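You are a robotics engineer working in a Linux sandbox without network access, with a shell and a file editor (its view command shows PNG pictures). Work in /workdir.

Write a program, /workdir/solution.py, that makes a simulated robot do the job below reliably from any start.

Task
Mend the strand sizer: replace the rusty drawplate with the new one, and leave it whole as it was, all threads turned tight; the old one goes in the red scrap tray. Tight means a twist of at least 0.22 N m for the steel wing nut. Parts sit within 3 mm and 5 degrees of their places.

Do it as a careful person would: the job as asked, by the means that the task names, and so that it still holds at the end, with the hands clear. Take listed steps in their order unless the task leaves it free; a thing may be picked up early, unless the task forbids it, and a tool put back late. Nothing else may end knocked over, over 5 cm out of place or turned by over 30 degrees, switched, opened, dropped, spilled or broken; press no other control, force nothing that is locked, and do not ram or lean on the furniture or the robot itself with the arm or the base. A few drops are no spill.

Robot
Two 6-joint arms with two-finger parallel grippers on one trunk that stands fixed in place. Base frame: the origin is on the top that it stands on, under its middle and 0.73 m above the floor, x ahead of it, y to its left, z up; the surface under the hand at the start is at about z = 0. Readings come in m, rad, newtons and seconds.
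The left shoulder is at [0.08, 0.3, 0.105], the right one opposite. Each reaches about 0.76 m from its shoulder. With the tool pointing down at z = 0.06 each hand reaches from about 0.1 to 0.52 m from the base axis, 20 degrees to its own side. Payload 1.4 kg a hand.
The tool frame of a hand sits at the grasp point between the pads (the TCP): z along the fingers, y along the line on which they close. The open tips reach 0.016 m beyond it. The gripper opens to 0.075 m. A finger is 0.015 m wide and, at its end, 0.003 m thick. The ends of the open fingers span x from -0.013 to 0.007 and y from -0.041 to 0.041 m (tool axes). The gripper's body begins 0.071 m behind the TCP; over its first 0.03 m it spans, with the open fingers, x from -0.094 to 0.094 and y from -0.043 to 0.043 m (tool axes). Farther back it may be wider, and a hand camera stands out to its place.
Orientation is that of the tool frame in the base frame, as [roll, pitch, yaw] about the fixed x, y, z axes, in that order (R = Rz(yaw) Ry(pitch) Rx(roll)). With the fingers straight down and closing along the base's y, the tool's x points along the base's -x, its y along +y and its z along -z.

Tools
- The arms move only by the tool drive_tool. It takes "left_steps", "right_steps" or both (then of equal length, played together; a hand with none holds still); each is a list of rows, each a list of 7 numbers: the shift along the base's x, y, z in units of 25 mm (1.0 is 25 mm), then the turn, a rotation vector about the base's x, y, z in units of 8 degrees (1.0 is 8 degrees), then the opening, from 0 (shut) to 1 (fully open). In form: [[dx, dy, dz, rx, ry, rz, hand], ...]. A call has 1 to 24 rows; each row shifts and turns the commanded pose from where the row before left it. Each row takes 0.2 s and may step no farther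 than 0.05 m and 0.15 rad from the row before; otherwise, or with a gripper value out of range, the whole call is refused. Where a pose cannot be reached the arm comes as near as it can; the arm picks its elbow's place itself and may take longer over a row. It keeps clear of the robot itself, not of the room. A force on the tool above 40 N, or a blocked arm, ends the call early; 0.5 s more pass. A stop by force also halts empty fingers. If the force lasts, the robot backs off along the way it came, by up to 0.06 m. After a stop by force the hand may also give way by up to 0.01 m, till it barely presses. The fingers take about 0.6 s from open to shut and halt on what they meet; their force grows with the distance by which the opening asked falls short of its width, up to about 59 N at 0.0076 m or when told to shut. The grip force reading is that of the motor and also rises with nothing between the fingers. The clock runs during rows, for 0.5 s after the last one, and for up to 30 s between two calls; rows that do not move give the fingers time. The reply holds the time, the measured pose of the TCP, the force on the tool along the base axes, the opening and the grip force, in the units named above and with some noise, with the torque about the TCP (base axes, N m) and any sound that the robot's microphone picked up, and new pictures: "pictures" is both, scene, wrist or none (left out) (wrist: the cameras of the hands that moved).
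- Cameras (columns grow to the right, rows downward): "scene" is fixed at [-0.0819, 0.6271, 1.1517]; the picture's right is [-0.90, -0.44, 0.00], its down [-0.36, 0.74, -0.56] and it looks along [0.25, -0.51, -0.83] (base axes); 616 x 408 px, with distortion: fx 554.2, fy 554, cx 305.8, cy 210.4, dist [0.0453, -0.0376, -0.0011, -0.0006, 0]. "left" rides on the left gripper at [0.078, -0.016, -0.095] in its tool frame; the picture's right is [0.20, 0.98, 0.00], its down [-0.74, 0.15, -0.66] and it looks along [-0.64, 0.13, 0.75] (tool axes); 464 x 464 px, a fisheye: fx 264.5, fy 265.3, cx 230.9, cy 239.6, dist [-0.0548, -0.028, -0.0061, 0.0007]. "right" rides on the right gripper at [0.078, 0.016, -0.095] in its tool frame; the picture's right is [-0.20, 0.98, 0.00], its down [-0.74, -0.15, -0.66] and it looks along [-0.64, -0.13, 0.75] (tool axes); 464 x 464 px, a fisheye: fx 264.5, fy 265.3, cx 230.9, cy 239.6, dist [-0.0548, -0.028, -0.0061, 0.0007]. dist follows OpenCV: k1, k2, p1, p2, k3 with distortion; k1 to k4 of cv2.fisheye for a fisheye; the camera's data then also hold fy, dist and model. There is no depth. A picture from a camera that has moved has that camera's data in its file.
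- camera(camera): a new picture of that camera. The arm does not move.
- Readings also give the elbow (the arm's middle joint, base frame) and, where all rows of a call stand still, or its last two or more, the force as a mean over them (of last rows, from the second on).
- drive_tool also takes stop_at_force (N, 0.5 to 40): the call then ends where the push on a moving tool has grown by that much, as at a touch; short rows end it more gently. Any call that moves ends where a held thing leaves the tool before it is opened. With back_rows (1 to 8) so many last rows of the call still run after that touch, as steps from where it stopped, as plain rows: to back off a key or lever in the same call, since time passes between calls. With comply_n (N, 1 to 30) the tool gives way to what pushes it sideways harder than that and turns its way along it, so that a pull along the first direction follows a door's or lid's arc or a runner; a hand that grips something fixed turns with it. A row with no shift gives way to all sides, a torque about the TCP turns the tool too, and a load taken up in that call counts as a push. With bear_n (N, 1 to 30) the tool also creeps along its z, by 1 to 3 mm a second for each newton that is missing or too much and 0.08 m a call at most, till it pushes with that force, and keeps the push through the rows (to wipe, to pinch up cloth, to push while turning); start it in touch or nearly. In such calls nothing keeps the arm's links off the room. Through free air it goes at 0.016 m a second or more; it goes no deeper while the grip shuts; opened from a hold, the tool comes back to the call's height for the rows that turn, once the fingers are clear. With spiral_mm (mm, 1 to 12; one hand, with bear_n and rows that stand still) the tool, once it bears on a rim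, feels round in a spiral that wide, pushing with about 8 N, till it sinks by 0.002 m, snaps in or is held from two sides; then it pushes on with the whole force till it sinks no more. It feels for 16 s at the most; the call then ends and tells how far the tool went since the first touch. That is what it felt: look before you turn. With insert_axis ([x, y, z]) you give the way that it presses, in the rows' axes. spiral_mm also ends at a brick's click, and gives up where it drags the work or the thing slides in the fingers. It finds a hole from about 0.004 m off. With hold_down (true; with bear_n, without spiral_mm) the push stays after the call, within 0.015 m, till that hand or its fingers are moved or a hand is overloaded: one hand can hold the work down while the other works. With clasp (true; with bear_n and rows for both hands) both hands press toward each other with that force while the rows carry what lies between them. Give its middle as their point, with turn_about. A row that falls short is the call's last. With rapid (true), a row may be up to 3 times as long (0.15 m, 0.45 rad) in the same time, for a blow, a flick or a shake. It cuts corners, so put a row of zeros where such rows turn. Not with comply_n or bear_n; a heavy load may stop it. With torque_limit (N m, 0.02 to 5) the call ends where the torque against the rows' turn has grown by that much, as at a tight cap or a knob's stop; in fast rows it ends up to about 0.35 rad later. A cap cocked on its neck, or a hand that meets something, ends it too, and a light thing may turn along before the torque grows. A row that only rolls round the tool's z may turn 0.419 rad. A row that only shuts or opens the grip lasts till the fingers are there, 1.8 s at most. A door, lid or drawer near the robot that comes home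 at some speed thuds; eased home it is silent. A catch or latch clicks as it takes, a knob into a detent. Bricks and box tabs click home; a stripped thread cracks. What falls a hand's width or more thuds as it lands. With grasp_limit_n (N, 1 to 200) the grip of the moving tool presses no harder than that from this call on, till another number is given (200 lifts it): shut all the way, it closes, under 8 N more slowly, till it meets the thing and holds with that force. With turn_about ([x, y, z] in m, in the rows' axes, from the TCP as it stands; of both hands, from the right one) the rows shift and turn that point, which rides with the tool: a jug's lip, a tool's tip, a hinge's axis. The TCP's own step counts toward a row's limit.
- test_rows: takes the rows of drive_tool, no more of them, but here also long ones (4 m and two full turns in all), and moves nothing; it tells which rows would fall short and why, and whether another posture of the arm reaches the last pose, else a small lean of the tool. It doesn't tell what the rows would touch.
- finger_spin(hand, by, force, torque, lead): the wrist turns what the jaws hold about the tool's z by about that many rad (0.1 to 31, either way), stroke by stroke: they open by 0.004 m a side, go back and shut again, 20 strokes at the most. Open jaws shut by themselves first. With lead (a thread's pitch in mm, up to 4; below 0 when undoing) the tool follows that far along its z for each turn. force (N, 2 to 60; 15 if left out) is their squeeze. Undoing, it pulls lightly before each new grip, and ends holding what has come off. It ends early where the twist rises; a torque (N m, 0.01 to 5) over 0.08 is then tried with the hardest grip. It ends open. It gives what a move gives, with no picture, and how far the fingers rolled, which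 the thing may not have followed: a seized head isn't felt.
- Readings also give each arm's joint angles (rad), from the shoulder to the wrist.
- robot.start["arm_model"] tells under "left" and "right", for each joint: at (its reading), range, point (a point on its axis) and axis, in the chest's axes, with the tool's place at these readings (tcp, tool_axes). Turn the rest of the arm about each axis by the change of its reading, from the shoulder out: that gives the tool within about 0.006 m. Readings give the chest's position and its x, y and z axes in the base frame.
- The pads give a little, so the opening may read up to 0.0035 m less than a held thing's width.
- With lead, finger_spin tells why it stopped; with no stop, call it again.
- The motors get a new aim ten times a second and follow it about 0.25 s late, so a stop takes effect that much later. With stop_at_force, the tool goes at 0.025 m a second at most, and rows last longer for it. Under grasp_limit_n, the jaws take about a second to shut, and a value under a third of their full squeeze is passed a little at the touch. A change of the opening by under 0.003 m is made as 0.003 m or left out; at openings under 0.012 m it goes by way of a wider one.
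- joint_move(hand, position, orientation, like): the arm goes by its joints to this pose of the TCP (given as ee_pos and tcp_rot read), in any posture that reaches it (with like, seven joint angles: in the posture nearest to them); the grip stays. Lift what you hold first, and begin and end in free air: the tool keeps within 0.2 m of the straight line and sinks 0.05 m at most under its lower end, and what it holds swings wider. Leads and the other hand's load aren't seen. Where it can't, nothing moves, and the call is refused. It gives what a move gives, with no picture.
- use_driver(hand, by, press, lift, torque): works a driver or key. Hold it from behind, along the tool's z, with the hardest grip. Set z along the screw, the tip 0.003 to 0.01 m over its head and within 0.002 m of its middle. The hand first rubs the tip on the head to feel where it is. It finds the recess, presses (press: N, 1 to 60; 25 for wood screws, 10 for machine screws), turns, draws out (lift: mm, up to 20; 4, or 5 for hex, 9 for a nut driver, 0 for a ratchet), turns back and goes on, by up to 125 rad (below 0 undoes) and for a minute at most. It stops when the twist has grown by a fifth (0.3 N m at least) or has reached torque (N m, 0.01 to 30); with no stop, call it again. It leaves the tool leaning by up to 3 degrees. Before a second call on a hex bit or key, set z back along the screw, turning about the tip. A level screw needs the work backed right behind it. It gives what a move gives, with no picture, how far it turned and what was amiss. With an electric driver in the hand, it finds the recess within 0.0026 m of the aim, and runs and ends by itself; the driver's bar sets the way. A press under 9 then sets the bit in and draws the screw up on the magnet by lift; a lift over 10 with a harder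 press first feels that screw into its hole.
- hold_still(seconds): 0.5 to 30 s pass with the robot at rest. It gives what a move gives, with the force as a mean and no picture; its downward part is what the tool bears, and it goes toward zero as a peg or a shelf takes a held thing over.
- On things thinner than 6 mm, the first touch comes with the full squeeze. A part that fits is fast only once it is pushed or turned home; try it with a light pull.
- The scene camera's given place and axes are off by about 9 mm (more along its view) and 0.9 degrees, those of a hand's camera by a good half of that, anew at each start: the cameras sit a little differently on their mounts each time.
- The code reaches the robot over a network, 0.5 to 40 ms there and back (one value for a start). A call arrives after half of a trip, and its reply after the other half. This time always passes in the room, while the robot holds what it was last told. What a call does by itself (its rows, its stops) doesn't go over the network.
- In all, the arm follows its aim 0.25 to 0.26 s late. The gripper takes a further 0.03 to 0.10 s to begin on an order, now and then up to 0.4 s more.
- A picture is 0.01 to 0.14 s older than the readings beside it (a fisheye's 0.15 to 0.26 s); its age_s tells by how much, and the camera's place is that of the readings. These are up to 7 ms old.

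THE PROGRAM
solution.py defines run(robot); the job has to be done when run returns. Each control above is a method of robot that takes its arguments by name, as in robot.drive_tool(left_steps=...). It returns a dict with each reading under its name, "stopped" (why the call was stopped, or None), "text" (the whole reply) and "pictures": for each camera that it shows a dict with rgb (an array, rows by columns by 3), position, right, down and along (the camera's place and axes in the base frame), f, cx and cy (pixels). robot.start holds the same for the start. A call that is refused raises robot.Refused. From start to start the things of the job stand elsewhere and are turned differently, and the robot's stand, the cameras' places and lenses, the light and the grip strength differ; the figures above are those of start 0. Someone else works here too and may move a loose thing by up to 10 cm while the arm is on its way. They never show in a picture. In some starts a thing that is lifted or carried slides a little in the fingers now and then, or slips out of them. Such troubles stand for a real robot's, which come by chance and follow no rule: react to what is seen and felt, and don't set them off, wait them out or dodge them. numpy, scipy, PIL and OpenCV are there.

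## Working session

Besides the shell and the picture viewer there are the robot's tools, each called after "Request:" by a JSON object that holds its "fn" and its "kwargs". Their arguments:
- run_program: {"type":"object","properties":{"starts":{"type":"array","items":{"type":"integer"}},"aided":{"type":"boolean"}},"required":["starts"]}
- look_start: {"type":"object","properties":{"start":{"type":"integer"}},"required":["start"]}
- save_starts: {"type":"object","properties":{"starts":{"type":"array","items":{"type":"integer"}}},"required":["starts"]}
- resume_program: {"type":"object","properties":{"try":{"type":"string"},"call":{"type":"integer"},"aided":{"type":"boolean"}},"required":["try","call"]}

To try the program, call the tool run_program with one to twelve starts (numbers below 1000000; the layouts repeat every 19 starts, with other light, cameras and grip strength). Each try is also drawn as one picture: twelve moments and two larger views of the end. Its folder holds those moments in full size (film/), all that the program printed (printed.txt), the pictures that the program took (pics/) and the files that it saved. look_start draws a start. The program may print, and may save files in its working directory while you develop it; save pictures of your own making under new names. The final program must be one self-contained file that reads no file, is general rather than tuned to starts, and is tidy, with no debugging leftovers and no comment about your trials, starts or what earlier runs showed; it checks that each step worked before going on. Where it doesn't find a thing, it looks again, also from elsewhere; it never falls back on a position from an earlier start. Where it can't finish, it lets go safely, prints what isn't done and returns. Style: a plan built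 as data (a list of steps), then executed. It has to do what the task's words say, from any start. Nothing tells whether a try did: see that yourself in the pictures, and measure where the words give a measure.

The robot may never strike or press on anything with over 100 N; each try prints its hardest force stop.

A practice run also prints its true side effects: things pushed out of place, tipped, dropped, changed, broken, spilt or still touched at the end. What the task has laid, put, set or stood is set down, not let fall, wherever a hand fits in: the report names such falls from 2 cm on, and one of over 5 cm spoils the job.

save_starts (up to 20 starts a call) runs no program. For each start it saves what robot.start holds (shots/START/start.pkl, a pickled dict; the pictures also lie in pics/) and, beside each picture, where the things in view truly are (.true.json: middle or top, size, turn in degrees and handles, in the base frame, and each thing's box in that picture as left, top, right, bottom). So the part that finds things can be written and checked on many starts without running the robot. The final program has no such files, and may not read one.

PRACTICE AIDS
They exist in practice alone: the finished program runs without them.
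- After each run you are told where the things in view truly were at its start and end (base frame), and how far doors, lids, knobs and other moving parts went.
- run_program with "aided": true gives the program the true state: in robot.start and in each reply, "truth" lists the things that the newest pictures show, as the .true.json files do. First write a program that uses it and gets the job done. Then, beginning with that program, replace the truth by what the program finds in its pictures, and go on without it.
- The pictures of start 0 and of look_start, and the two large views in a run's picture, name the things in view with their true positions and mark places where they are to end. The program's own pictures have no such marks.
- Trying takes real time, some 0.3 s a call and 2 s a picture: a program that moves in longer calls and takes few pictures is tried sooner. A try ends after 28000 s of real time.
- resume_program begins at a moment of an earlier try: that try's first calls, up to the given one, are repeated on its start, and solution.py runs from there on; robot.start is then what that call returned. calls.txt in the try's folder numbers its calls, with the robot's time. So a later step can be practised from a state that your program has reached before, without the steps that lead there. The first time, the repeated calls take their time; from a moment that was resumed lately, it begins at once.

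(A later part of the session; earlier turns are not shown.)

```bash
cd /workdir && cat src/d_things.py src/e_arm.py
```

```text
from c_view import *  # dev


# ---------------------------------------------------------------- the things of the job (mm)
# The sizer's frame serves as the room's: its origin is on the bench under the sizer's middle, y runs along the
# clamp bar to the left, z up. A loose part's origin is the middle of its underside.

STUD_Y, STUD_TOP, POST_TOP, THREAD_TOP, PITCH = 74 * MM, 125 * MM, 80 * MM, 117.5 * MM, 1.25 * MM
TIP = 15.5 * MM


def chamfered(x, y, z, cut):
    return box(both(x), both(y - cut), (z,)) + box(both(x - cut), both(y), (z,))


def placed(pieces, place):
    return [(carry(place, np.array(corners) * MM) / MM, colour) for corners, colour in pieces]


FRAME = [(box(both(44.8), both(124.9), (1.5, 22.2)), "wood")]
FRAME += [(box(both(16.8), (47 * s, 91.7 * s), (22.2, 80)), "wood") for s in (-1, 1)]
STUDS = [(drum(4, (80, 122), 74 * s, 12) + drum(2.7, (125,), 74 * s, 12), "steel") for s in (-1, 1)]
BAR = [(box(both(17), both(91.9), (0, 16)), "green")]
COLLAR = [(drum(11, (0, 14.2)), "brass")]
WING = [(8, 3.4), (10.9, 2.9), (17.2, 5.7), (24.5, 16.2), (21.3, 22.9), (13.7, 20.7), (8, 10)]
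NUT = [(drum(9.45, (0, 11.3)), "steel")]
NUT += [([(r * s, y, z) for r, z in WING for y in both(1.5)], "steel") for s in (-1, 1)]
OLD_PLATE, NEW_PLATE = ([(box(both(1.5), both(55), (0, 55)), colour)] for colour in ("rust", "steel"))
# Standing on wood, the new plate mirrors it: only its top edge stands out.
NEW_PLATE_STANDING = Shape((box(both(1.5), both(55), (54.9, 55)), "grey"), (box(both(1.5), both(55), (0, 54.9)), "wood"))
RACK = [(box(both(24.9), both(75), (0, 5)), "wood")]
RACK += [(box((2 * s, 13.8 * s), both(57.7), (5, 20.5)), "wood") for s in (-1, 1)]
RACKED = pose(EZ * 6 * MM)
TRAY = [(box(both(58), both(83), (0, 4)), "red")]
TRAY += [(box((57 * s, 60 * s), both(84), (0, 30)), "red") for s in (-1, 1)]
TRAY += [(box(both(60), (82 * s, 85 * s), (0, 30)), "red") for s in (-1, 1)]
TRAY_HULL = [(chamfered(57.7, 83, 1, 7) + chamfered(60.1, 84.6, 28, 7), "red")]
LEAFLET = [(box(both(96.5 * (1 - z / 270)), both(210), (z, z + 30)), "grey") for z in range(0, 270, 30)]
ROBOT = [(drum(48, (0, 70)), "black"), (drum(26, (70, 600)), "black")]
ROBOT += [(box((15, 105), (255 * s, 345 * s), (0, 240)), "black") for s in (-1, 1)]
ROBOT += [(box((22, 98), (198 * s, 402 * s), (0, 5)), "black") for s in (-1, 1)]

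# A finger's cross-sections in the tool's frame: z, x from, x to, y from, y to.
FINGER = np.array([(15.4, -6.7, 5.1, 0, 2.9), (-10.7, -29.2, 5.1, 0.6, 7.35), (-54.4, -61.6, 5.5, 3.6, 25.1)])
PALM = Shape((box((-90, 15), both(75), (-130, -50)), "black"))


def finger_cuts(gap, side, sections=FINGER):
    return [box((a, b), side * (gap / MM / 2 + np.array([c, d])), (z,)) for z, a, b, c, d in sections]


def fingers(gap):
    cuts = [finger_cuts(gap, side) for side in (-1, 1)]
    return Shape(*[(finger[k] + finger[k + 1], "black") for finger in cuts for k in (0, 1)])


def finger_edges(gap):
    """Points along the edges of the fingers' ends."""
    return np.vstack([np.linspace(*finger_cuts(gap, side)[:2], 20).reshape(-1, 3) for side in (-1, 1)]) * MM


def hand_points(gap):
    """Points all over the hand, in the tool's frame: the fingers with a wide berth, its body, wrist and camera."""
    points = []
    for t in np.linspace(0, 1, 9):
        ys = gap / MM / 2 + np.array([3.6 * t, 2.9 + 24 * t])
        points += box(np.linspace(-6.7 - 87.3 * t, 5.3, 2 + int(4 * t)), (*ys, *-ys), (15.4 - 81.4 * t,))
    points += box(np.linspace(-94, 7, 6), np.linspace(-50, 50, 6), (-66,))
    points += box((-94, -44, 7), (-50, 0, 50), np.arange(-100, -230, -30))
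    points += box((35, 62, 92), (-30, 0, 30), (-82, -115))
    return np.array(points) * MM


class Thing:
    """Something on the bench: its shape, how it looks, and its pose if that is known."""

    def __init__(self, name, pieces, place=None, looks=None):
        self.name, self.pieces, self.place = name, pieces, place
        self.shape, self.looks, self.colour = Shape(*pieces), Shape(*(looks or pieces)), pieces[0][1]
        self.low, self.high = (np.array([edge(corners, axis=0) for corners, _ in pieces]) * MM for edge in (np.min, np.max))
        self.size, self.middle = self.high.max(0) - self.low.min(0), (self.high.max(0) + self.low.min(0)) / 2
        # A nut mirrors what is round it and has thin wings: less of it shows, and only at the right turn.
        self.likeness, self.wobble = (0.42, np.arange(-20, 21, 10) * DEG) if pieces is NUT else (0.6, [0])

    def distance(self, points):
        """How far points are from the boxes round the thing's pieces."""
        inside = carry(inv(self.place), points)[..., None, :]
        return np.linalg.norm(inside - inside.clip(self.low, self.high), axis=-1).min(-1)

    def doubt(self, place, shift, turn, rise, tip=0.2 * DEG):
        """The doubt of a pose on a level top, in the thing's own frame."""
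        return moved_doubt(pose(self.middle, inv(place)), spread(np.array([shift, shift, rise]), np.array([tip, tip, turn])))

    def laid(self, turn):
        """The pose in which the thing, turned like this, touches a level top with its middle over the origin."""
        corners = carry(pose(turn=turn), self.shape.corners - self.middle)
        return pose(-EZ * corners[:, 2].min(), turn) @ pose(-self.middle)


class Grasp:
    """The tool's pose in a part's frame, and the part's width there. A makeshift grasp only serves to set it up."""

    def __init__(self, tool, width, makeshift=0.0, spare=21 * MM):
        self.tool, self.width, self.makeshift, self.opening = tool, width, makeshift, min(width + spare, 0.075)


class Part(Thing):
    """A part that belongs at `home`, sinks to `seat` by its weight, and is free once its underside is above `entry`.

    `rests` are the ways in which it can lie: a turn, and after how many degrees round the vertical it looks the same.
    `pinches` are for a part that lies anyhow: the line on which the fingers close, a point on it, the width there,
    and how far the fingertips go beyond that line.
    """

    def __init__(self, name, pieces, bores, home, entry, grasps, rests, pinches):
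        super().__init__(name, pieces, pose(home), pieces + bores)
        self.home, self.entry, self.grasps, self.rests, self.pinches = pose(home), entry, grasps, rests, pinches
        self.seat, self.mounted, self.fell, self.last_known, self.tried = self.home, True, False, self.home[:3, 3], []
        self.round, self.thin = self.size.max() < 0.06, self.size.min() < 0.005
        corners = self.shape.corners
        self.points = np.linspace(corners, corners * (1, -1, 1), 1 if self.round else 15).reshape(-1, 3)

    def lowest(self, place):
        return carry(place, self.shape.corners)[:, 2].min()

    def off_seat(self):
        """How far the part is from its seat, whichever way round it is."""
        middle = np.linalg.norm(carry(self.place, self.middle) - carry(self.seat, self.middle))
        turn = slant(self.place) if self.round else max(slant(self.place), abs(self.place[1, 0]))
        return middle + turn * self.size.max() / 2

    def makeshifts(self):
        """Grasps from above for the part as it lies."""
        down = -self.place[2, :3]
        for rank, (across, at, width, deepest) in enumerate(self.pinches):
            along = unit(down - across * (across @ down))
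            for way, pitch, short in product((-1, 1), (0, -15, 15, -30, 30, -40, 40), np.linspace(0, max(deepest, 2), 4)):
                z = rot(across * pitch * DEG) @ along
                tool = pose(at + z * ((deepest - short) * MM - TIP), np.column_stack([np.cross(way * across, z), way * across, z]))
                if z @ down > 0.72 and not self.shape.holds(carry(tool, finger_edges((width + 1) * MM))).any():
                    for spare in (21, 9):
                        cost = 2 + 0.6 * rank + 0.01 * abs(pitch) + 0.3 * short + 0.04 * (21 - spare)
                        yield Grasp(tool, width * MM, cost, spare * MM)


def grasps_across(hold, width):
    """Grasps across a long part: at its middle or a little aside, upright or leaning along it."""
    return [Grasp(downward((0, -way * aside * MM, hold), way * np.pi / 2, lean * DEG, way * np.pi / 2), width)
            for way in (-1, 1) for aside in (0, 15) for lean in (-10, -5, 0, 5, 10, 15)]


def nut(name, y):
    grasps = [Grasp(downward(EZ * 19.5 * MM, yaw), 19 * MM) for yaw in (0, np.pi)]
    rests = [(np.eye(3), 180), (rot(EX * 121 * DEG), 360)]
    rests += [(rot(EX * 90 * DEG) @ rot(EZ * roll * DEG), 360) for roll in (-19, 0, 19)]
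    pinches = [(EZ, EZ * 5.6 * MM, 11.3, -0.5), (EX, EZ * 16.2 * MM, 49, 8)]
    part = Part(name, NUT, [(drum(4.1, (-0.1, 11.4)), "black")], (0, y, 110 * MM), STUD_TOP, grasps, rests, pinches)
    part.place, part.seat = part.home @ spin(np.pi / 2), pose((0, y, THREAD_TOP))
    return part


def collar(name, y):
    grasps = [Grasp(downward(EZ * 18.5 * MM, yaw * DEG), 21.4 * MM) for yaw in range(0, 360, 30)]
    rests = [(np.eye(3), 1), (rot(EX * 90 * DEG), 180)]
    pinches = [(EZ, EZ * 7.1 * MM, 14.2, -0.5), (EX, EZ * 7.1 * MM, 21.4, 6)]
    return Part(name, COLLAR, [], (0, y, 96 * MM), STUD_TOP, grasps, rests, pinches)


def bar(name):
    bores = [(drum(4.7, (-0.1, 16.1), y), "black") for y in both(74)]
    rests = [(np.eye(3), 180), (rot(EY * 90 * DEG), 180)]
    pinches = [(across, np.array([0, y, 8]) * MM, width, depth)
               for y in (0, -30, 30) for across, width, depth in ((EX, 34, 5), (EZ, 16, 0))]
    return Part(name, BAR, bores, (0, 0, POST_TOP), STUD_TOP, grasps_across(19.5 * MM, 34 * MM), rests, pinches)


def plate(name, pieces):
    rests = [(np.eye(3), 180), (rot(EY * 90 * DEG), 180)]
    pinches = [(EZ, np.array([0, y, 27.5]) * MM, 55, 4.5) for y in (0, -25, 25)]
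    return Part(name, pieces, [], (0, 0, 24.3 * MM), POST_TOP, grasps_across(50 * MM, 3 * MM), rests, pinches)
from d_things import *  # dev


# ---------------------------------------------------------------- the arms

MOST_ROLL = 150 * DEG


class Trouble(Exception):
    """A step did not come out as it should."""


class Chain:
    """The joints of one arm, as the robot describes them."""

    USED = [0, 1, 3, 4, 5, 6]

    def __init__(self, model, chest):
        self.zero, self.range = (np.array(model[key])[self.USED] for key in ("at", "range"))
        self.points = carry(chest, np.array(model["point"])[self.USED])
        self.axes = unit(np.array(model["axis"])[self.USED] @ chest[:3, :3].T)
        self.tool = chest @ pose(model["tcp"], Rotation.from_matrix(np.transpose(model["tool_axes"])).as_matrix())

    def forward(self, angles):
        """The tool's pose, and how it moves with each joint."""
        frame, axes, points = np.eye(4), [], []
        for turn, axis, point in zip(rot(self.axes * (angles - self.zero)[:, None]), self.axes, self.points):
            axes.append(frame[:3, :3] @ axis)
            points.append(carry(frame, point))
            frame = frame @ pose(point - turn @ point, turn)
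        frame = frame @ self.tool
        return frame, np.hstack([np.cross(axes, frame[:3, 3] - points), axes]).T

    def inverse(self, goal, angles):
        for _ in range(40):
            frame, rates = self.forward(angles)
            miss = np.r_[goal[:3, 3] - frame[:3, 3], rotvec(goal[:3, :3] @ frame[:3, :3].T)]
            if abs(miss).max() < 2e-5:
                return angles
            step = np.linalg.solve(rates.T @ rates + 1e-6 * np.eye(6), rates.T @ miss)
            angles = angles + step * min(1, 0.4 / abs(step).max())
        return None

    def leeway(self, angles):
        return -1.0 if angles is None else min((angles - self.range[:, 0]).min(), (self.range[:, 1] - angles).min())


class Arm:
    """One arm. It learns from its pictures how its true pose in the sizer's frame differs from its readings."""

    STAND, OFFSET, SAG, MOUNT, PLAY = slice(0, 6), slice(6, 12), slice(12, 15), slice(15, 21), slice(21, 27)
    PLAY_SIZE = np.array([0.15, 0.12, 0.2, 0.3, 0.3, 0.3]) * DEG

    def __init__(self, robot, side):
        start = robot.start
        self.robot, self.side, self.stand = robot, side, pose()
        self.chain = Chain(start["arm_model"][side], pose(start["chest position"], np.transpose(start["chest axes"])))
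        self.state = np.zeros(27)
        self.state[self.SAG] = 0.0, 0.09, 0.0
        self.doubt = np.diag(np.r_[np.zeros(6), np.full(6, 2 * DEG), np.full(3, 0.05), np.full(3, 4.5 * MM),
                                   np.full(3, 0.35 * DEG), self.PLAY_SIZE] ** 2)
        self.angles = np.array(start[side + "_joint angles"])[Chain.USED]
        self.take(start)
        self.aim, self.grip = self.reading, 1.0
        self.load, self.grasp, self.held, self.resting = None, None, None, False
        self.mount = inv(self.reading) @ View(start["pictures"][side]).read

    # ---- where the hand is

    def anchor(self, sizer, doubt):
        """From now on, reckon in the frame of the sizer, which has about this pose in the base frame."""
        self.stand = inv(sizer)
        self.doubt[self.STAND, self.STAND] = doubt

    def take(self, reply):
        """Note the readings of a reply."""
        side = self.side
        self.reply = reply
        self.reading = pose(reply[side + "_ee_pos"], Rotation.from_euler("xyz", reply[side + "_tcp_rot"]).as_matrix())
        self.gap = reply[side + "_finger_gap"]
        self.force = self.stand[:3, :3] @ reply[side + "_wrist_force"]
        self.torque = self.stand[:3, :3] @ reply[side + "_ft_torque"]
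        rough = np.array(reply[side + "_joint angles"])[Chain.USED]
        exact = self.chain.inverse(self.reading, rough)
        angles = rough if exact is None else exact
        kept = np.ones(27)
        kept[self.PLAY] = np.exp(-abs(angles - self.angles) / 0.25 - 0.02)
        self.state, self.doubt = kept * self.state, np.outer(kept, kept) * self.doubt
        self.doubt[self.PLAY, self.PLAY] += np.diag((1 - kept[self.PLAY] ** 2) * self.PLAY_SIZE ** 2)
        self.angles = angles

    def bend(self, state, angles):
        """How far the joints truly are from their readings."""
        levers = -self.chain.forward(angles)[1][2, 1:4]
        return state[self.OFFSET] + state[self.PLAY] + np.r_[0, state[self.SAG] * (levers - 0.15), 0, 0]

    def tool_at(self, state, angles):
        return motion(state[self.STAND]) @ self.stand @ self.chain.forward(angles + self.bend(state, angles))[0]

    def camera_at(self, state):
        return self.tool_at(state, self.angles) @ motion(state[self.MOUNT]) @ self.mount

    def hand_at(self, state):
        """The tool's pose in the camera's frame."""
        return inv(motion(state[self.MOUNT]) @ self.mount)

    tool = property(lambda self: self.tool_at(self.state, self.angles))
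    camera = property(lambda self: self.camera_at(self.state))
    hand = property(lambda self: self.hand_at(self.state))
    shoulder = property(lambda self: carry(motion(self.state[self.STAND]) @ self.stand, self.chain.points[0]))

    def rates(self, predict, state):
        back = inv(predict(state))
        return np.column_stack([six_of(back @ predict(state + d)) for d in np.eye(27) * 1e-5]) / 1e-5

    def expect(self, predict):
        """A pose that follows from the state, and its doubt."""
        rates = self.rates(predict, self.state)
        return predict(self.state), rates @ self.doubt @ rates.T + spread(0.1 * MM, 0.03 * DEG)

    def learn(self, predict, fit):
        """Correct the state by a pose that was measured in a picture."""
        noise = np.linalg.inv(fit.info + np.linalg.inv(spread(0.1, 1.0))) + spread(0.1 * MM, 0.03 * DEG)
        state = self.state
        for _ in range(3):
            rates = self.rates(predict, state)
            gain = self.doubt @ rates.T @ np.linalg.inv(rates @ self.doubt @ rates.T + noise)
            state = self.state + gain @ (six_of(inv(predict(state)) @ fit.place) + rates @ (state - self.state))
        doubt = self.doubt - gain @ rates @ self.doubt
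        self.state, self.doubt = state, (doubt + doubt.T) / 2

    # ---- moving

    def azimuth(self, point):
        return heading(np.asarray(point) - self.shoulder)

    def polar(self, tool):
        """A tool pose as azimuth and radius round the shoulder, roll, and the two parts of its lean."""
        azimuth, lean = self.azimuth(tool[:3, 3]), np.cross(-EZ, tool[:3, 2])
        lean = unit(lean) * slant(tool)
        roll = wrap(heading(rot(-lean) @ -tool[:3, 0]) - azimuth)
        return np.array([azimuth, np.linalg.norm((tool[:3, 3] - self.shoulder)[:2]), roll, *lean[:2]])

    def at_polar(self, height, azimuth, radius, roll=0.0, *lean):
        at = np.r_[self.shoulder[:2] + radius * np.array([np.cos(azimuth), np.sin(azimuth)]), height]
        return pose(at, rot([*(lean or (0, 0)), 0]) @ downward(at, azimuth + roll)[:3, :3])

    def drawn_in(self, height, azimuth, roll):
        """A pose close to the shoulder; azimuth and roll count toward the robot's middle."""
        inward = 1 if self.side == "right" else -1
        return self.at_polar(height, heading(self.stand[:3, 0]) + inward * azimuth, 0.2, inward * roll)

    def solve(self, goal):
        """The joint readings at which the tool truly has this pose, or None."""
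        azimuth, _, roll = self.polar(goal)[:3]
        seed = np.array([(azimuth - heading(self.stand[:3, 0])) * np.sign(self.chain.axes[0, 2]), 0.1, 1.7, 1.2,
                         np.pi / 2, roll * np.sign(self.chain.axes[5, 2])])
        true = self.chain.inverse(inv(motion(self.state[self.STAND]) @ self.stand) @ goal, seed)
        return None if true is None else true - self.bend(self.state, true - self.bend(self.state, true))

    def eased(self, goal):
        """A pose, leaning outward no more than it takes to reach it, and the joint readings for it."""
        lean, (outward, radius, roll) = 0.0, self.polar(goal)[:3]
        while lean < 30 * DEG and abs(roll) < MOST_ROLL and radius < 0.6:
            leaning = pose(goal[:3, 3], tilt(lean, outward) @ goal[:3, :3])
            angles = self.solve(leaning)
            lack = 0.02 - self.chain.leeway(angles)
            if lack <= 0:
                return leaning, angles
            lean += min(0.45 * lack + 0.1 * DEG, 6 * DEG)
        raise Trouble(f"the {self.side} arm does not reach a pose")

    def strain(self, goal):
        """The lean that the arm would have to add to reach a pose, and more if the wrist is rolled near its end."""
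        try:
            leaning, angles = self.eased(goal)
            return np.linalg.norm(rotvec(leaning @ inv(goal))) + 0.3 * max(0, abs(angles[5]) + 0.15 - self.chain.range[5, 1])
        except Trouble:
            return np.inf

    def aim_for(self, goal):
        return self.chain.forward(self.eased(goal)[1])[0]

    def drive(self, aims, grips=None, picture=False, **options):
        """Play commanded poses, one a row. Tells why the call stopped, or None."""
        grips = grips or [self.grip] * len(aims)
        for first in range(0, len(aims), 24):
            rows, at = [], self.aim
            for aim, grip in zip(aims[first:first + 24], grips[first:]):
                step = np.r_[aim[:3, 3] - at[:3, 3], rotvec(aim @ inv(at))].round(4)  # the robot takes no finer steps
                at = pose(at[:3, 3] + step[:3], rot(step[3:]) @ at[:3, :3])
                rows.append([*(step[:3] / 0.025), *(step[3:] / (8 * DEG)), float(grip)])
            shots = {"pictures": "wrist"} if picture and first + 24 >= len(aims) else {}
            self.take(self.robot.drive_tool(**{self.side + "_steps": rows}, **shots, **options))
            self.grip = rows[-1][6]
            cut = self.reply["stopped"] or "out of reach" in self.reply["text"]
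            self.aim = self.reading if cut else at
            if self.load and self.gap < max(self.grasp.width - 5.5 * MM, 0.7 * MM):
                lost, self.load = self.load, None
                lost.fell, lost.last_known = True, self.tool[:3, 3]
                raise Trouble(f"the {lost.name} has slipped out of the fingers")
            if cut:
                return self.reply["stopped"] or "out of reach"
        return None

    @staticmethod
    def line(start, end, stride):
        """Commanded poses on the straight way between two. A mere roll may go in longer rows."""
        shift, turn = end[:3, 3] - start[:3, 3], rotvec(end @ inv(start))
        way, angle = np.linalg.norm(shift), np.linalg.norm(turn)
        off_axis = np.linalg.norm(np.cross(turn, start[:3, 2]))
        count = min(max(way / stride, angle / 0.145), max(way / (1.3 * MM), angle / 0.41, off_axis / (2 * DEG)))
        count = max(1, int(np.ceil(count)))
        return [pose(start[:3, 3] + shift * t, rot(turn * t) @ start[:3, :3]) for t in np.arange(1, count + 1) / count]

    def way(self, start, goals, stride=0.035):
        aims = [start]
        for goal in goals:
            aims += self.line(aims[-1], self.aim_for(goal), stride)
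        return aims[1:]

    def move(self, *goals, stride=0.035, **options):
        return self.drive(self.way(self.aim, goals, stride), **options)

    def creep(self, goal, stride=0.01, **options):
        """A short move that allows for how far the soft joints now trail their command."""
        lag = (self.aim[:3, 3] - self.reading[:3, 3]).clip(-3 * MM, 3 * MM)
        twist = rotvec(self.aim @ inv(self.reading)).clip(-DEG, DEG)
        aim = self.aim_for(goal)
        return self.drive(self.line(self.aim, pose(aim[:3, 3] + lag, rot(twist) @ aim[:3, :3]), stride), **options)

    def reckon_anew(self):
        """In free air the tool is close to its command. If it seems far off, a stop has changed the command."""
        if np.linalg.norm(six_of(inv(self.aim) @ self.reading) * np.repeat([1, 0.1], 3)) > 5 * MM:
            self.aim = self.reading

    def miss(self, goal):
        """How far the tool is from a pose, with 1 rad counted as 0.06 m."""
        return np.linalg.norm(six_of(inv(self.eased(goal)[0]) @ self.tool) * np.repeat([1, 0.06], 3))

    def settle(self, goal, within=0.7 * MM):
        for _ in range(5):
            if self.miss(goal) < within:
                return
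            self.unhindered(self.creep(goal))

    def unhindered(self, stopped):
        if stopped:
            raise Trouble(f"the {self.side} arm was stopped: {stopped}")

    def relax(self):
        """Take the command back to where the tool is, so that it presses on nothing."""
        self.drive(self.line(self.aim, self.reading, 0.01))

    def open(self, *gaps, **options):
        return self.drive([self.aim] * len(gaps), [np.clip(gap / 0.075, 0, 1) for gap in gaps], **options)

    def picture(self):
        return View(self.robot.camera(camera=self.side)["pictures"][self.side])
```

```bash
cd /workdir && cat src/a_geom.py src/b_solids.py src/c_view.py src/head.txt
```

```text
from contextlib import suppress
from copy import copy
from itertools import chain, product

import cv2
import numpy as np
from scipy.spatial import ConvexHull
from scipy.spatial.transform import Rotation

MM = 0.001
DEG = np.pi / 180
EX, EY, EZ = np.eye(3)


# ---------------------------------------------------------------- rigid motions

def rot(vector):
    return Rotation.from_rotvec(np.array(vector, float)).as_matrix()


def rotvec(matrix):
    return Rotation.from_matrix(matrix[:3, :3]).as_rotvec()


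def pose(at=(0, 0, 0), turn=None):
    out = np.eye(4)
    out[:3, 3] = at
    if turn is not None:
        out[:3, :3] = turn[:3, :3]
    return out


def inv(frame):
    return pose(-frame[:3, :3].T @ frame[:3, 3], frame[:3, :3].T)


def carry(frame, points):
    return np.asarray(points, float) @ frame[:3, :3].T + frame[:3, 3]


def motion(six):
    """The rigid motion of a shift and a rotation vector."""
    return pose(six[:3], rot(six[3:]))


def six_of(frame):
    return np.r_[frame[:3, 3], rotvec(frame)]


def spin(angle):
    return pose(turn=rot(EZ * angle))


def shifted(frame, by):
    return pose(frame[:3, 3] + by, frame)


def unit(vector):
    return vector / (np.linalg.norm(vector, axis=-1, keepdims=True) + 1e-12)


def wrap(angle, period=2 * np.pi):
    return (angle + period / 2) % period - period / 2


def slant(frame):
    """The angle between a frame's z and the vertical."""
    return np.arccos(min(abs(frame[2, 2]), 1))


def tipping(place):
    """The angle by which a frame's z has turned away from pointing up."""
    return np.arccos(place[2, 2].clip(-1, 1))


def upright(place):
    """A pose turned the shortest way till its z points up."""
    return pose(place[:3, 3], rot(unit(np.cross(place[:3, 2], EZ)) * tipping(place)) @ place[:3, :3])


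def levelled(tool):
    """A tool pose turned about its own x till the fingers close along a level line."""
    return tool @ pose(turn=rot(EX * np.arctan2(tool[2, 1], -tool[2, 2])))


def heading(vector):
    return np.arctan2(vector[1], vector[0])


def tilt(lean, toward):
    """The turn that makes downward fingers lean toward a heading."""
    return rot(lean * np.array([np.sin(toward), -np.cos(toward), 0]))


def downward(at, yaw, lean=0.0, toward=0.0):
    """A tool pose with the fingers down and the camera looking along `yaw`; the fingers may lean."""
    return pose(at, tilt(lean, toward) @ rot(EZ * yaw) @ np.diag([-1.0, 1, -1]))
from a_geom import *  # dev


# ---------------------------------------------------------------- solids

# Colours as (log red/green, log blue/green), which shadows hardly change.
TINT = {"grey": (0, 0), "steel": (0, 0), "black": (0, 0), "wood": (0.26, -0.45), "green": (-0.45, -0.30),
        "brass": (0.25, -1.20), "rust": (0.80, -0.55), "red": (1.05, -0.10)}
COLOURS = list(TINT)
TINTS = np.array(list(TINT.values()), float)


class Shape:
    """A rigid thing made of convex pieces, each given by its corners (mm) and its colour."""

    def __init__(self, *pieces):
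        self.pieces = pieces
        planes, starts, ends, sides, owner = [], [], [], [], []
        count = 0
        for index, (corners, _) in enumerate(pieces):
            hull = ConvexHull(np.asarray(corners, float) * MM)
            starts.append(sum(map(len, planes)))
            planes.append(np.unique(hull.equations.round(7), axis=0))
            for face, others in enumerate(hull.neighbors):
                for k, other in enumerate(others):
                    normals = hull.equations[[face, other], :3]
                    if other > face and normals[0] @ normals[1] < 0.99999:
                        ends.append(np.delete(hull.simplices[face], k) + count)
                        sides.append(normals)
                        owner.append(index)
            count += len(corners)
        self.corners = np.vstack([corners for corners, _ in pieces]) * MM
        self.planes, self.starts = np.vstack(planes), np.array(starts)
        self.ends, self.sides, self.owner = np.array(ends), np.array(sides), np.array(owner)
        self.sharp = (self.sides[:, 0] * self.sides[:, 1]).sum(1) < 0.6
        self.colour = np.array([COLOURS.index(colour) for _, colour in pieces])

    def cast(self, eye, rays):
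        """How far each ray goes before it meets the shape, and the piece that it meets."""
        slope = rays @ self.planes[:, :3].T
        reach = -(self.planes[:, :3] @ eye + self.planes[:, 3]) / np.where(abs(slope) < 1e-9, 1e-9, slope)
        enter = np.maximum.reduceat(np.where(slope < 0, reach, -np.inf), self.starts, axis=1)
        leave = np.minimum.reduceat(np.where(slope >= 0, reach, np.inf), self.starts, axis=1)
        depth = np.where((enter < leave) & (enter > 0), enter, np.inf)
        return depth.min(1), depth.argmin(1)

    def holds(self, points):
        """Which points are inside the shape."""
        return (np.maximum.reduceat(points @ self.planes[:, :3].T + self.planes[:, 3], self.starts, axis=1) < 0).any(1)

    def outline(self, eye, spacing, most):
        """Sample the edges that face the eye, at least `spacing` rad apart: edge numbers and shares along them."""
        a, b = self.corners[self.ends[:, 0]], self.corners[self.ends[:, 1]]
        facing = (self.sides * (eye - a)[:, None]).sum(2) > 0
        drawn = np.flatnonzero((facing[:, 0] != facing[:, 1]) | (self.sharp & facing[:, 0]))
        seen = np.linalg.norm(unit(a - eye) - unit(b - eye), axis=1)[drawn]
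        counts = np.ceil(seen / max(spacing, seen.sum() / most) - 0.25).astype(int)
        edges = np.repeat(drawn, counts)
        order = np.arange(len(edges)) - np.repeat(np.cumsum(counts) - counts, counts)
        return edges, (order + 0.5) / np.repeat(counts, counts)


def box(xs, ys, zs):
    return [(x, y, z) for x in xs for y in ys for z in zs]


def drum(radius, zs, y=0.0, sides=16):
    angles = np.arange(sides) * 2 * np.pi / sides
    return [(radius * np.cos(a), y + radius * np.sin(a), z) for z in zs for a in angles]


def both(size):
    return -size, size
from b_solids import *  # dev


# ---------------------------------------------------------------- pictures

CELL, SPAN = 2.5 * MM, 0.55
GRID = np.stack(np.meshgrid(*[np.arange(-SPAN, SPAN, CELL)] * 2, [0.0]), axis=-1)[:, :, 0]


class View:
    """One picture with its lens. `pose` and `doubt` tell where the camera was, `blinds` what is in its way."""

    def __init__(self, shot):
        self.fisheye = shot.get("model") == "fisheye"
        self.focal = np.array([shot["f"], shot.get("fy", shot["f"])])
        self.centre = np.array([shot["cx"], shot["cy"]])
        self.dist = np.array(shot.get("dist", np.zeros(5)), float)
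        axes = np.column_stack([shot["right"], shot["down"], shot["along"]])
        self.read = pose(shot["position"], Rotation.from_matrix(axes).as_matrix())
        self.pose, self.doubt, self.blinds = self.read, spread(10 * MM, DEG), []
        self.rgb = np.asarray(shot["rgb"], np.float32)
        self.size = np.array(self.rgb.shape[1::-1])
        lit = (cv2.blur(self.rgb.max(2), (5, 5)) > 14).astype(np.uint8)
        rim = cv2.convexHull(cv2.findNonZero(lit))
        self.field = cv2.erode(cv2.fillConvexPoly(np.zeros_like(lit), rim, 1), np.ones((11, 11), np.uint8),
                               borderValue=0)
        self.rgb *= 110 / np.median(self.rgb[self.field > 0])
        logs = np.log(cv2.GaussianBlur(self.rgb, (0, 0), 0.8) + 8)
        self.tint = np.dstack([logs[..., 0] - logs[..., 1], logs[..., 2] - logs[..., 1]])
        self.tint -= np.median(self.tint[self.field > 0], axis=0).clip(-0.15, 0.15)
        self.smooth = cv2.GaussianBlur(self.rgb, (0, 0), 0.6)

    def project(self, points):
        """Pixels of points that are given in the camera's frame."""
        k, flat, depth = self.dist, points[..., :2], points[..., 2:]
        if self.fisheye:
            radius = np.linalg.norm(flat, axis=-1, keepdims=True) + 1e-12
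            angle = np.minimum(np.arctan2(radius, depth), 1.3)
            flat = flat / radius * angle * np.polyval([*k[3::-1], 1], angle ** 2)
        else:
            flat = flat / np.maximum(depth, 1e-3)
            square = np.minimum((flat ** 2).sum(-1, keepdims=True), 1)
            flat = (flat * (np.polyval([k[4], k[1], k[0], 1], square) + 2 * (flat @ k[[3, 2]])[..., None])
                    + square * k[[3, 2]])
        return flat * self.focal + self.centre

    def rays(self, pixels):
        undo = cv2.fisheye.undistortPoints if self.fisheye else cv2.undistortPoints
        flat = undo(((pixels - self.centre) / self.focal).reshape(-1, 1, 2), np.eye(3), self.dist)
        return unit(np.column_stack([flat.reshape(-1, 2), np.ones(len(flat))]))

    @staticmethod
    def sample(image, pixels):
        grid = pixels.reshape(-1, pixels.shape[-2], 2).astype(np.float32)
        values = cv2.remap(image, grid, None, cv2.INTER_LINEAR, borderMode=cv2.BORDER_REPLICATE)
        return values.reshape(pixels.shape[:-1] + image.shape[2:])

    def shows(self, pixels):
        return (self.sample(self.field, pixels) > 0) & (abs(pixels / self.size - 0.5) < 0.495).all(-1)

    def coloured(self, colour):
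        """Which pixels have one of the bright colours."""
        tint = np.array(TINT[colour])
        share = self.tint @ tint / (tint @ tint)
        aside = abs(self.tint @ (tint[::-1] * [1, -1])) / (tint @ tint)
        return ((share > 0.5) & (aside < 0.3 * share + 0.05)).astype(np.uint8)

    def among(self, things):
        """The shapes that may be in the way, with their poses in the camera's frame."""
        return self.blinds + [(thing.shape, inv(self.pose) @ thing.place) for thing in things]

    def overhead(self, image, height=0.0):
        """An image of this view, laid on a level plane and seen from above, on the cells of GRID."""
        seen = carry(inv(self.pose), GRID + EZ * height)
        pixels = self.project(seen)
        return self.sample(image, pixels) * (self.shows(pixels) & (seen[..., 2] > 0.5 * np.linalg.norm(seen, axis=-1)))


def cast(things, rays):
    """Depth and colour of what rays from the camera meet; things are (shape, pose in the camera's frame)."""
    depth, colour = np.full(len(rays), np.inf), np.zeros(len(rays), int)
    for shape, place in things:
        reach, piece = shape.cast(inv(place)[:3, 3], rays @ place[:3, :3])
        colour = np.where(reach < depth, shape.colour[piece], colour)
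        depth = np.minimum(depth, reach)
    return depth, colour


class Outline:
    """Points on the edges of a shape that the camera should see, and the colours on their two sides."""

    def __init__(self, view, shape, place, others=(), most=1000, margin=3.0):
        edges, share = shape.outline(inv(place)[:3, 3], 2.5 / view.focal[0], most)
        a, b = shape.corners[shape.ends[edges, 0]], shape.corners[shape.ends[edges, 1]]
        points = a + share[:, None] * (b - a)
        seen = carry(place, points)
        pixels = view.project(seen)
        along = unit(view.project(carry(place, points + 0.2 * MM * unit(b - a))) - pixels)
        across = along[:, ::-1] * [-1, 1]
        keep = view.shows(pixels) & (seen[:, 2] > 0.01) if len(edges) else np.zeros(0, bool)
        colours = np.zeros((2, len(edges)), int)
        if keep.any():
            things, distance = [(shape, place), *others], np.linalg.norm(seen, axis=1)
            keep &= cast(things, unit(seen))[0] > distance - 0.5 * MM
            for side, sign in enumerate((-1, 1)):
                colours[side] = cast(things, view.rays(pixels + sign * 1.2 * across))[1]
                if others:
                    keep &= cast(others, view.rays(pixels + sign * margin * across))[0] > distance - 6 * MM
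        self.view, self.edges, self.share = view, edges[keep], share[keep]
        self.points, self.across, self.colours = points[keep], across[keep], colours[:, keep]
        mirror, black = (self.colours == COLOURS.index(colour) for colour in ("steel", "black"))
        self.step = (TINTS[self.colours[1]] - TINTS[self.colours[0]]) * ~(mirror | black).any(0)[:, None]
        self.rise = black[0] * 1.0 - black[1]
        self.border = self.colours[0] != self.colours[1]

    def pixels(self, place):
        return self.view.project(carry(place, self.points))

    def profile(self, image, pixels, offsets):
        along = self.across[:, ::-1] * [-1, 1]
        line = pixels[:, None] + offsets[:, None] * self.across[:, None]
        return sum(self.view.sample(image, line + t * along[:, None]) for t in (-1.3, 0, 1.3)) / 3

    def evidence(self, pixels, reach):
        """For offsets across each edge point: how much the picture there looks like that edge (0 to 1)."""
        offsets = np.arange(-reach - 2, reach + 2.1, 0.5)
        rgb, tint = (self.profile(image, pixels, offsets) for image in (self.view.smooth, self.view.tint))
        slope = rgb[:, 6:-2] - rgb[:, 2:-6]
        level = (rgb[:, 8:] + rgb[:, :-8]).mean(2) / 2
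        contrast = np.linalg.norm(slope, axis=2) / (level + 30)
        score = contrast / (contrast + 0.25)
        size = np.linalg.norm(self.step, axis=1)
        agree = ((tint[:, 8:] - tint[:, :-8]) * self.step[:, None]).sum(2) / (size[:, None] ** 2 + 1e-6)
        score = np.where(size[:, None] > 0.2, (0.4 + 0.6 * score) * (agree * 1.6).clip(0, 1), 0.8 * score)
        score *= (self.rise[:, None] * slope.sum(2) >= 0) | (size[:, None] > 0.2)
        return offsets[4:-4], score, contrast

    def find(self, pixels, reach):
        """Offset (px) of the picture's edge from each point, and the trust in it."""
        offsets, score, contrast = self.evidence(pixels, reach + 0.5)
        peak = (contrast[:, 1:-1] >= contrast[:, :-2]) & (contrast[:, 1:-1] > contrast[:, 2:])
        merit = peak * score[:, 1:-1] * np.exp(-0.5 * (offsets[1:-1] / (0.8 * reach)) ** 2)
        rows, best = np.arange(len(pixels)), merit.argmax(1) + 1
        before, at, after = (contrast[rows, best + k] for k in (-1, 0, 1))
        fine = (0.25 * (before - after) / np.minimum(before - 2 * at + after, -1e-6)).clip(-0.25, 0.25)
        trust = np.where(merit.max(1) > 0, ((score[rows, best] - 0.12) / 0.4).clip(0, 1), 0)
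        return offsets[best] + fine, trust

    def slopes(self, place):
        """How each point's offset changes with a small motion of the shape in its own frame."""
        here = self.pixels(place)
        return np.column_stack([((self.pixels(place @ motion(d)) - here) * self.across).sum(1)
                                for d in np.eye(6) * 1e-5]) / 1e-5


class Fit:
    """Moves a shape till its edges lie on the picture's. `doubt` is the covariance of its pose (own frame)."""

    def __init__(self, view, shape, place, doubt, others=(), reaches=(8, 5, 3, 2, 1.5)):
        start, stiff = place, np.linalg.inv(doubt)
        self.place, self.info, self.match, self.firm, self.count = place, np.zeros((6, 6)), 0.0, 0.0, 0
        for reach in reaches:
            self.outline = line = Outline(view, shape, place, others, margin=min(reach, 4) + 1)
            if len(line.points) < 8:
                return
            found, trust = line.find(line.pixels(place), reach)
            slopes, astray = line.slopes(place), six_of(inv(start) @ place)
            step = np.zeros(6)
            for scale in np.maximum(reach * np.array([0.7, 0.5, 0.35, 0.25, 0.25]), 0.45):
                weight = trust / (1 + ((found - slopes @ step) / scale) ** 2) ** 2 / max(1.5, reach) ** 2
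                info = slopes.T @ (weight[:, None] * slopes)
                step = np.linalg.solve(info + stiff, slopes.T @ (weight * found) - stiff @ astray)
            place = place @ motion(step)
        self.miss, self.trust = found - slopes @ step, trust
        self.good = (abs(self.miss) < 0.9) & (trust > 0.2)
        self.place, self.info, self.count = place, info, int(self.good.sum())
        self.match = self.good[line.border].mean() if line.border.any() else 0.0
        pull = slopes[line.border, :3] ** 2
        self.firm = (self.good[line.border] @ pull / (pull.sum(0) + 1e-3 * pull.sum() + 1e-9)).min()


def spread(shift, turn):
    return np.diag(np.r_[np.broadcast_to(shift, 3), np.broadcast_to(turn, 3)] ** 2)


def adjoint(frame):
    """Maps a small motion given in `frame` to the same motion given in its parent."""
    turn, out = frame[:3, :3], np.zeros((6, 6))
    out[:3, :3] = out[3:, 3:] = turn
    out[:3, 3:] = np.cross(frame[:3, 3], turn.T).T
    return out


def moved_doubt(frame, doubt):
    return adjoint(frame) @ doubt @ adjoint(frame).T


def likeness(line, places, width=None):
    """How well an outline lies on the picture at each of many poses; the closer the poses, the finer the test."""
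    view = line.view
    pixels = view.project(np.einsum("nij,mj->nmi", places[:, :3, :3], line.points) + places[:, None, :3, 3])
    width = width or np.clip(0.5 * (pixels * line.across).sum(2).std(0).mean(), 1.5, 9)
    out, back = pixels + width * line.across, pixels - width * line.across
    size = (line.step ** 2).sum(1)
    tinted = size > 0.04
    score = np.zeros(pixels.shape[:2])
    if tinted.any():
        change = view.sample(view.tint, out[:, tinted]) - view.sample(view.tint, back[:, tinted])
        score[:, tinted] = (1.4 * (change * line.step[tinted]).sum(2) / size[tinted]).clip(0, 1)
    if not tinted.all():
        a, b = (view.sample(view.smooth, side[:, ~tinted]).mean(2) for side in (out, back))
        change = (a - b) / ((a + b) / 2 + 30)
        change = np.where(line.rise[~tinted] != 0, change * line.rise[~tinted], 0.6 * abs(change)).clip(0)
        score[:, ~tinted] = change / (change + 0.15)
    return score.mean(1)


def search(sights, shape, doubt, rounds=5, tries=900):
    """A rough correction of a pose with a wide doubt: random ones are drawn ever closer round the best of the last draw.

    A sight is a view, the shape's pose in the frame of its camera, and the other things in that frame.
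    """
    chance = np.random.default_rng(0)
    stiff, mean, scatter = np.linalg.inv(doubt), np.zeros(6), doubt
    for _ in range(rounds):
        lines = [(Outline(view, shape, place @ motion(mean), others, most=400), place) for view, place, others in sights]
        lines = [(line, place) for line, place in lines if len(line.points) >= 8]
        if not lines:
            break
        for _ in range(2):
            sixes = mean + chance.standard_normal((tries, 6)) @ np.linalg.cholesky(scatter).T
            moves = np.tile(np.eye(4), (tries, 1, 1))
            moves[:, :3, 3], moves[:, :3, :3] = sixes[:, :3], rot(sixes[:, 3:])
            score = np.mean([likeness(line, place @ moves) for line, place in lines], axis=0)
            best = sixes[np.argsort(0.002 * ((sixes @ stiff) * sixes).sum(1) - score)[:tries // 25]]
            mean, scatter = best[:tries // 75].mean(0), 1.3 * np.cov(best.T) + 1e-4 * doubt
    return motion(mean)
"""Mend the strand sizer: swap its rusty drawplate for the new one, and put the old one in the scrap tray.

The job is the list PLAN at the end of this file. Things are found by fitting simple solids to the edges in the
hand cameras' pictures. The sizer serves as a landmark, from which each arm learns how far off its readings are.
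"""
```

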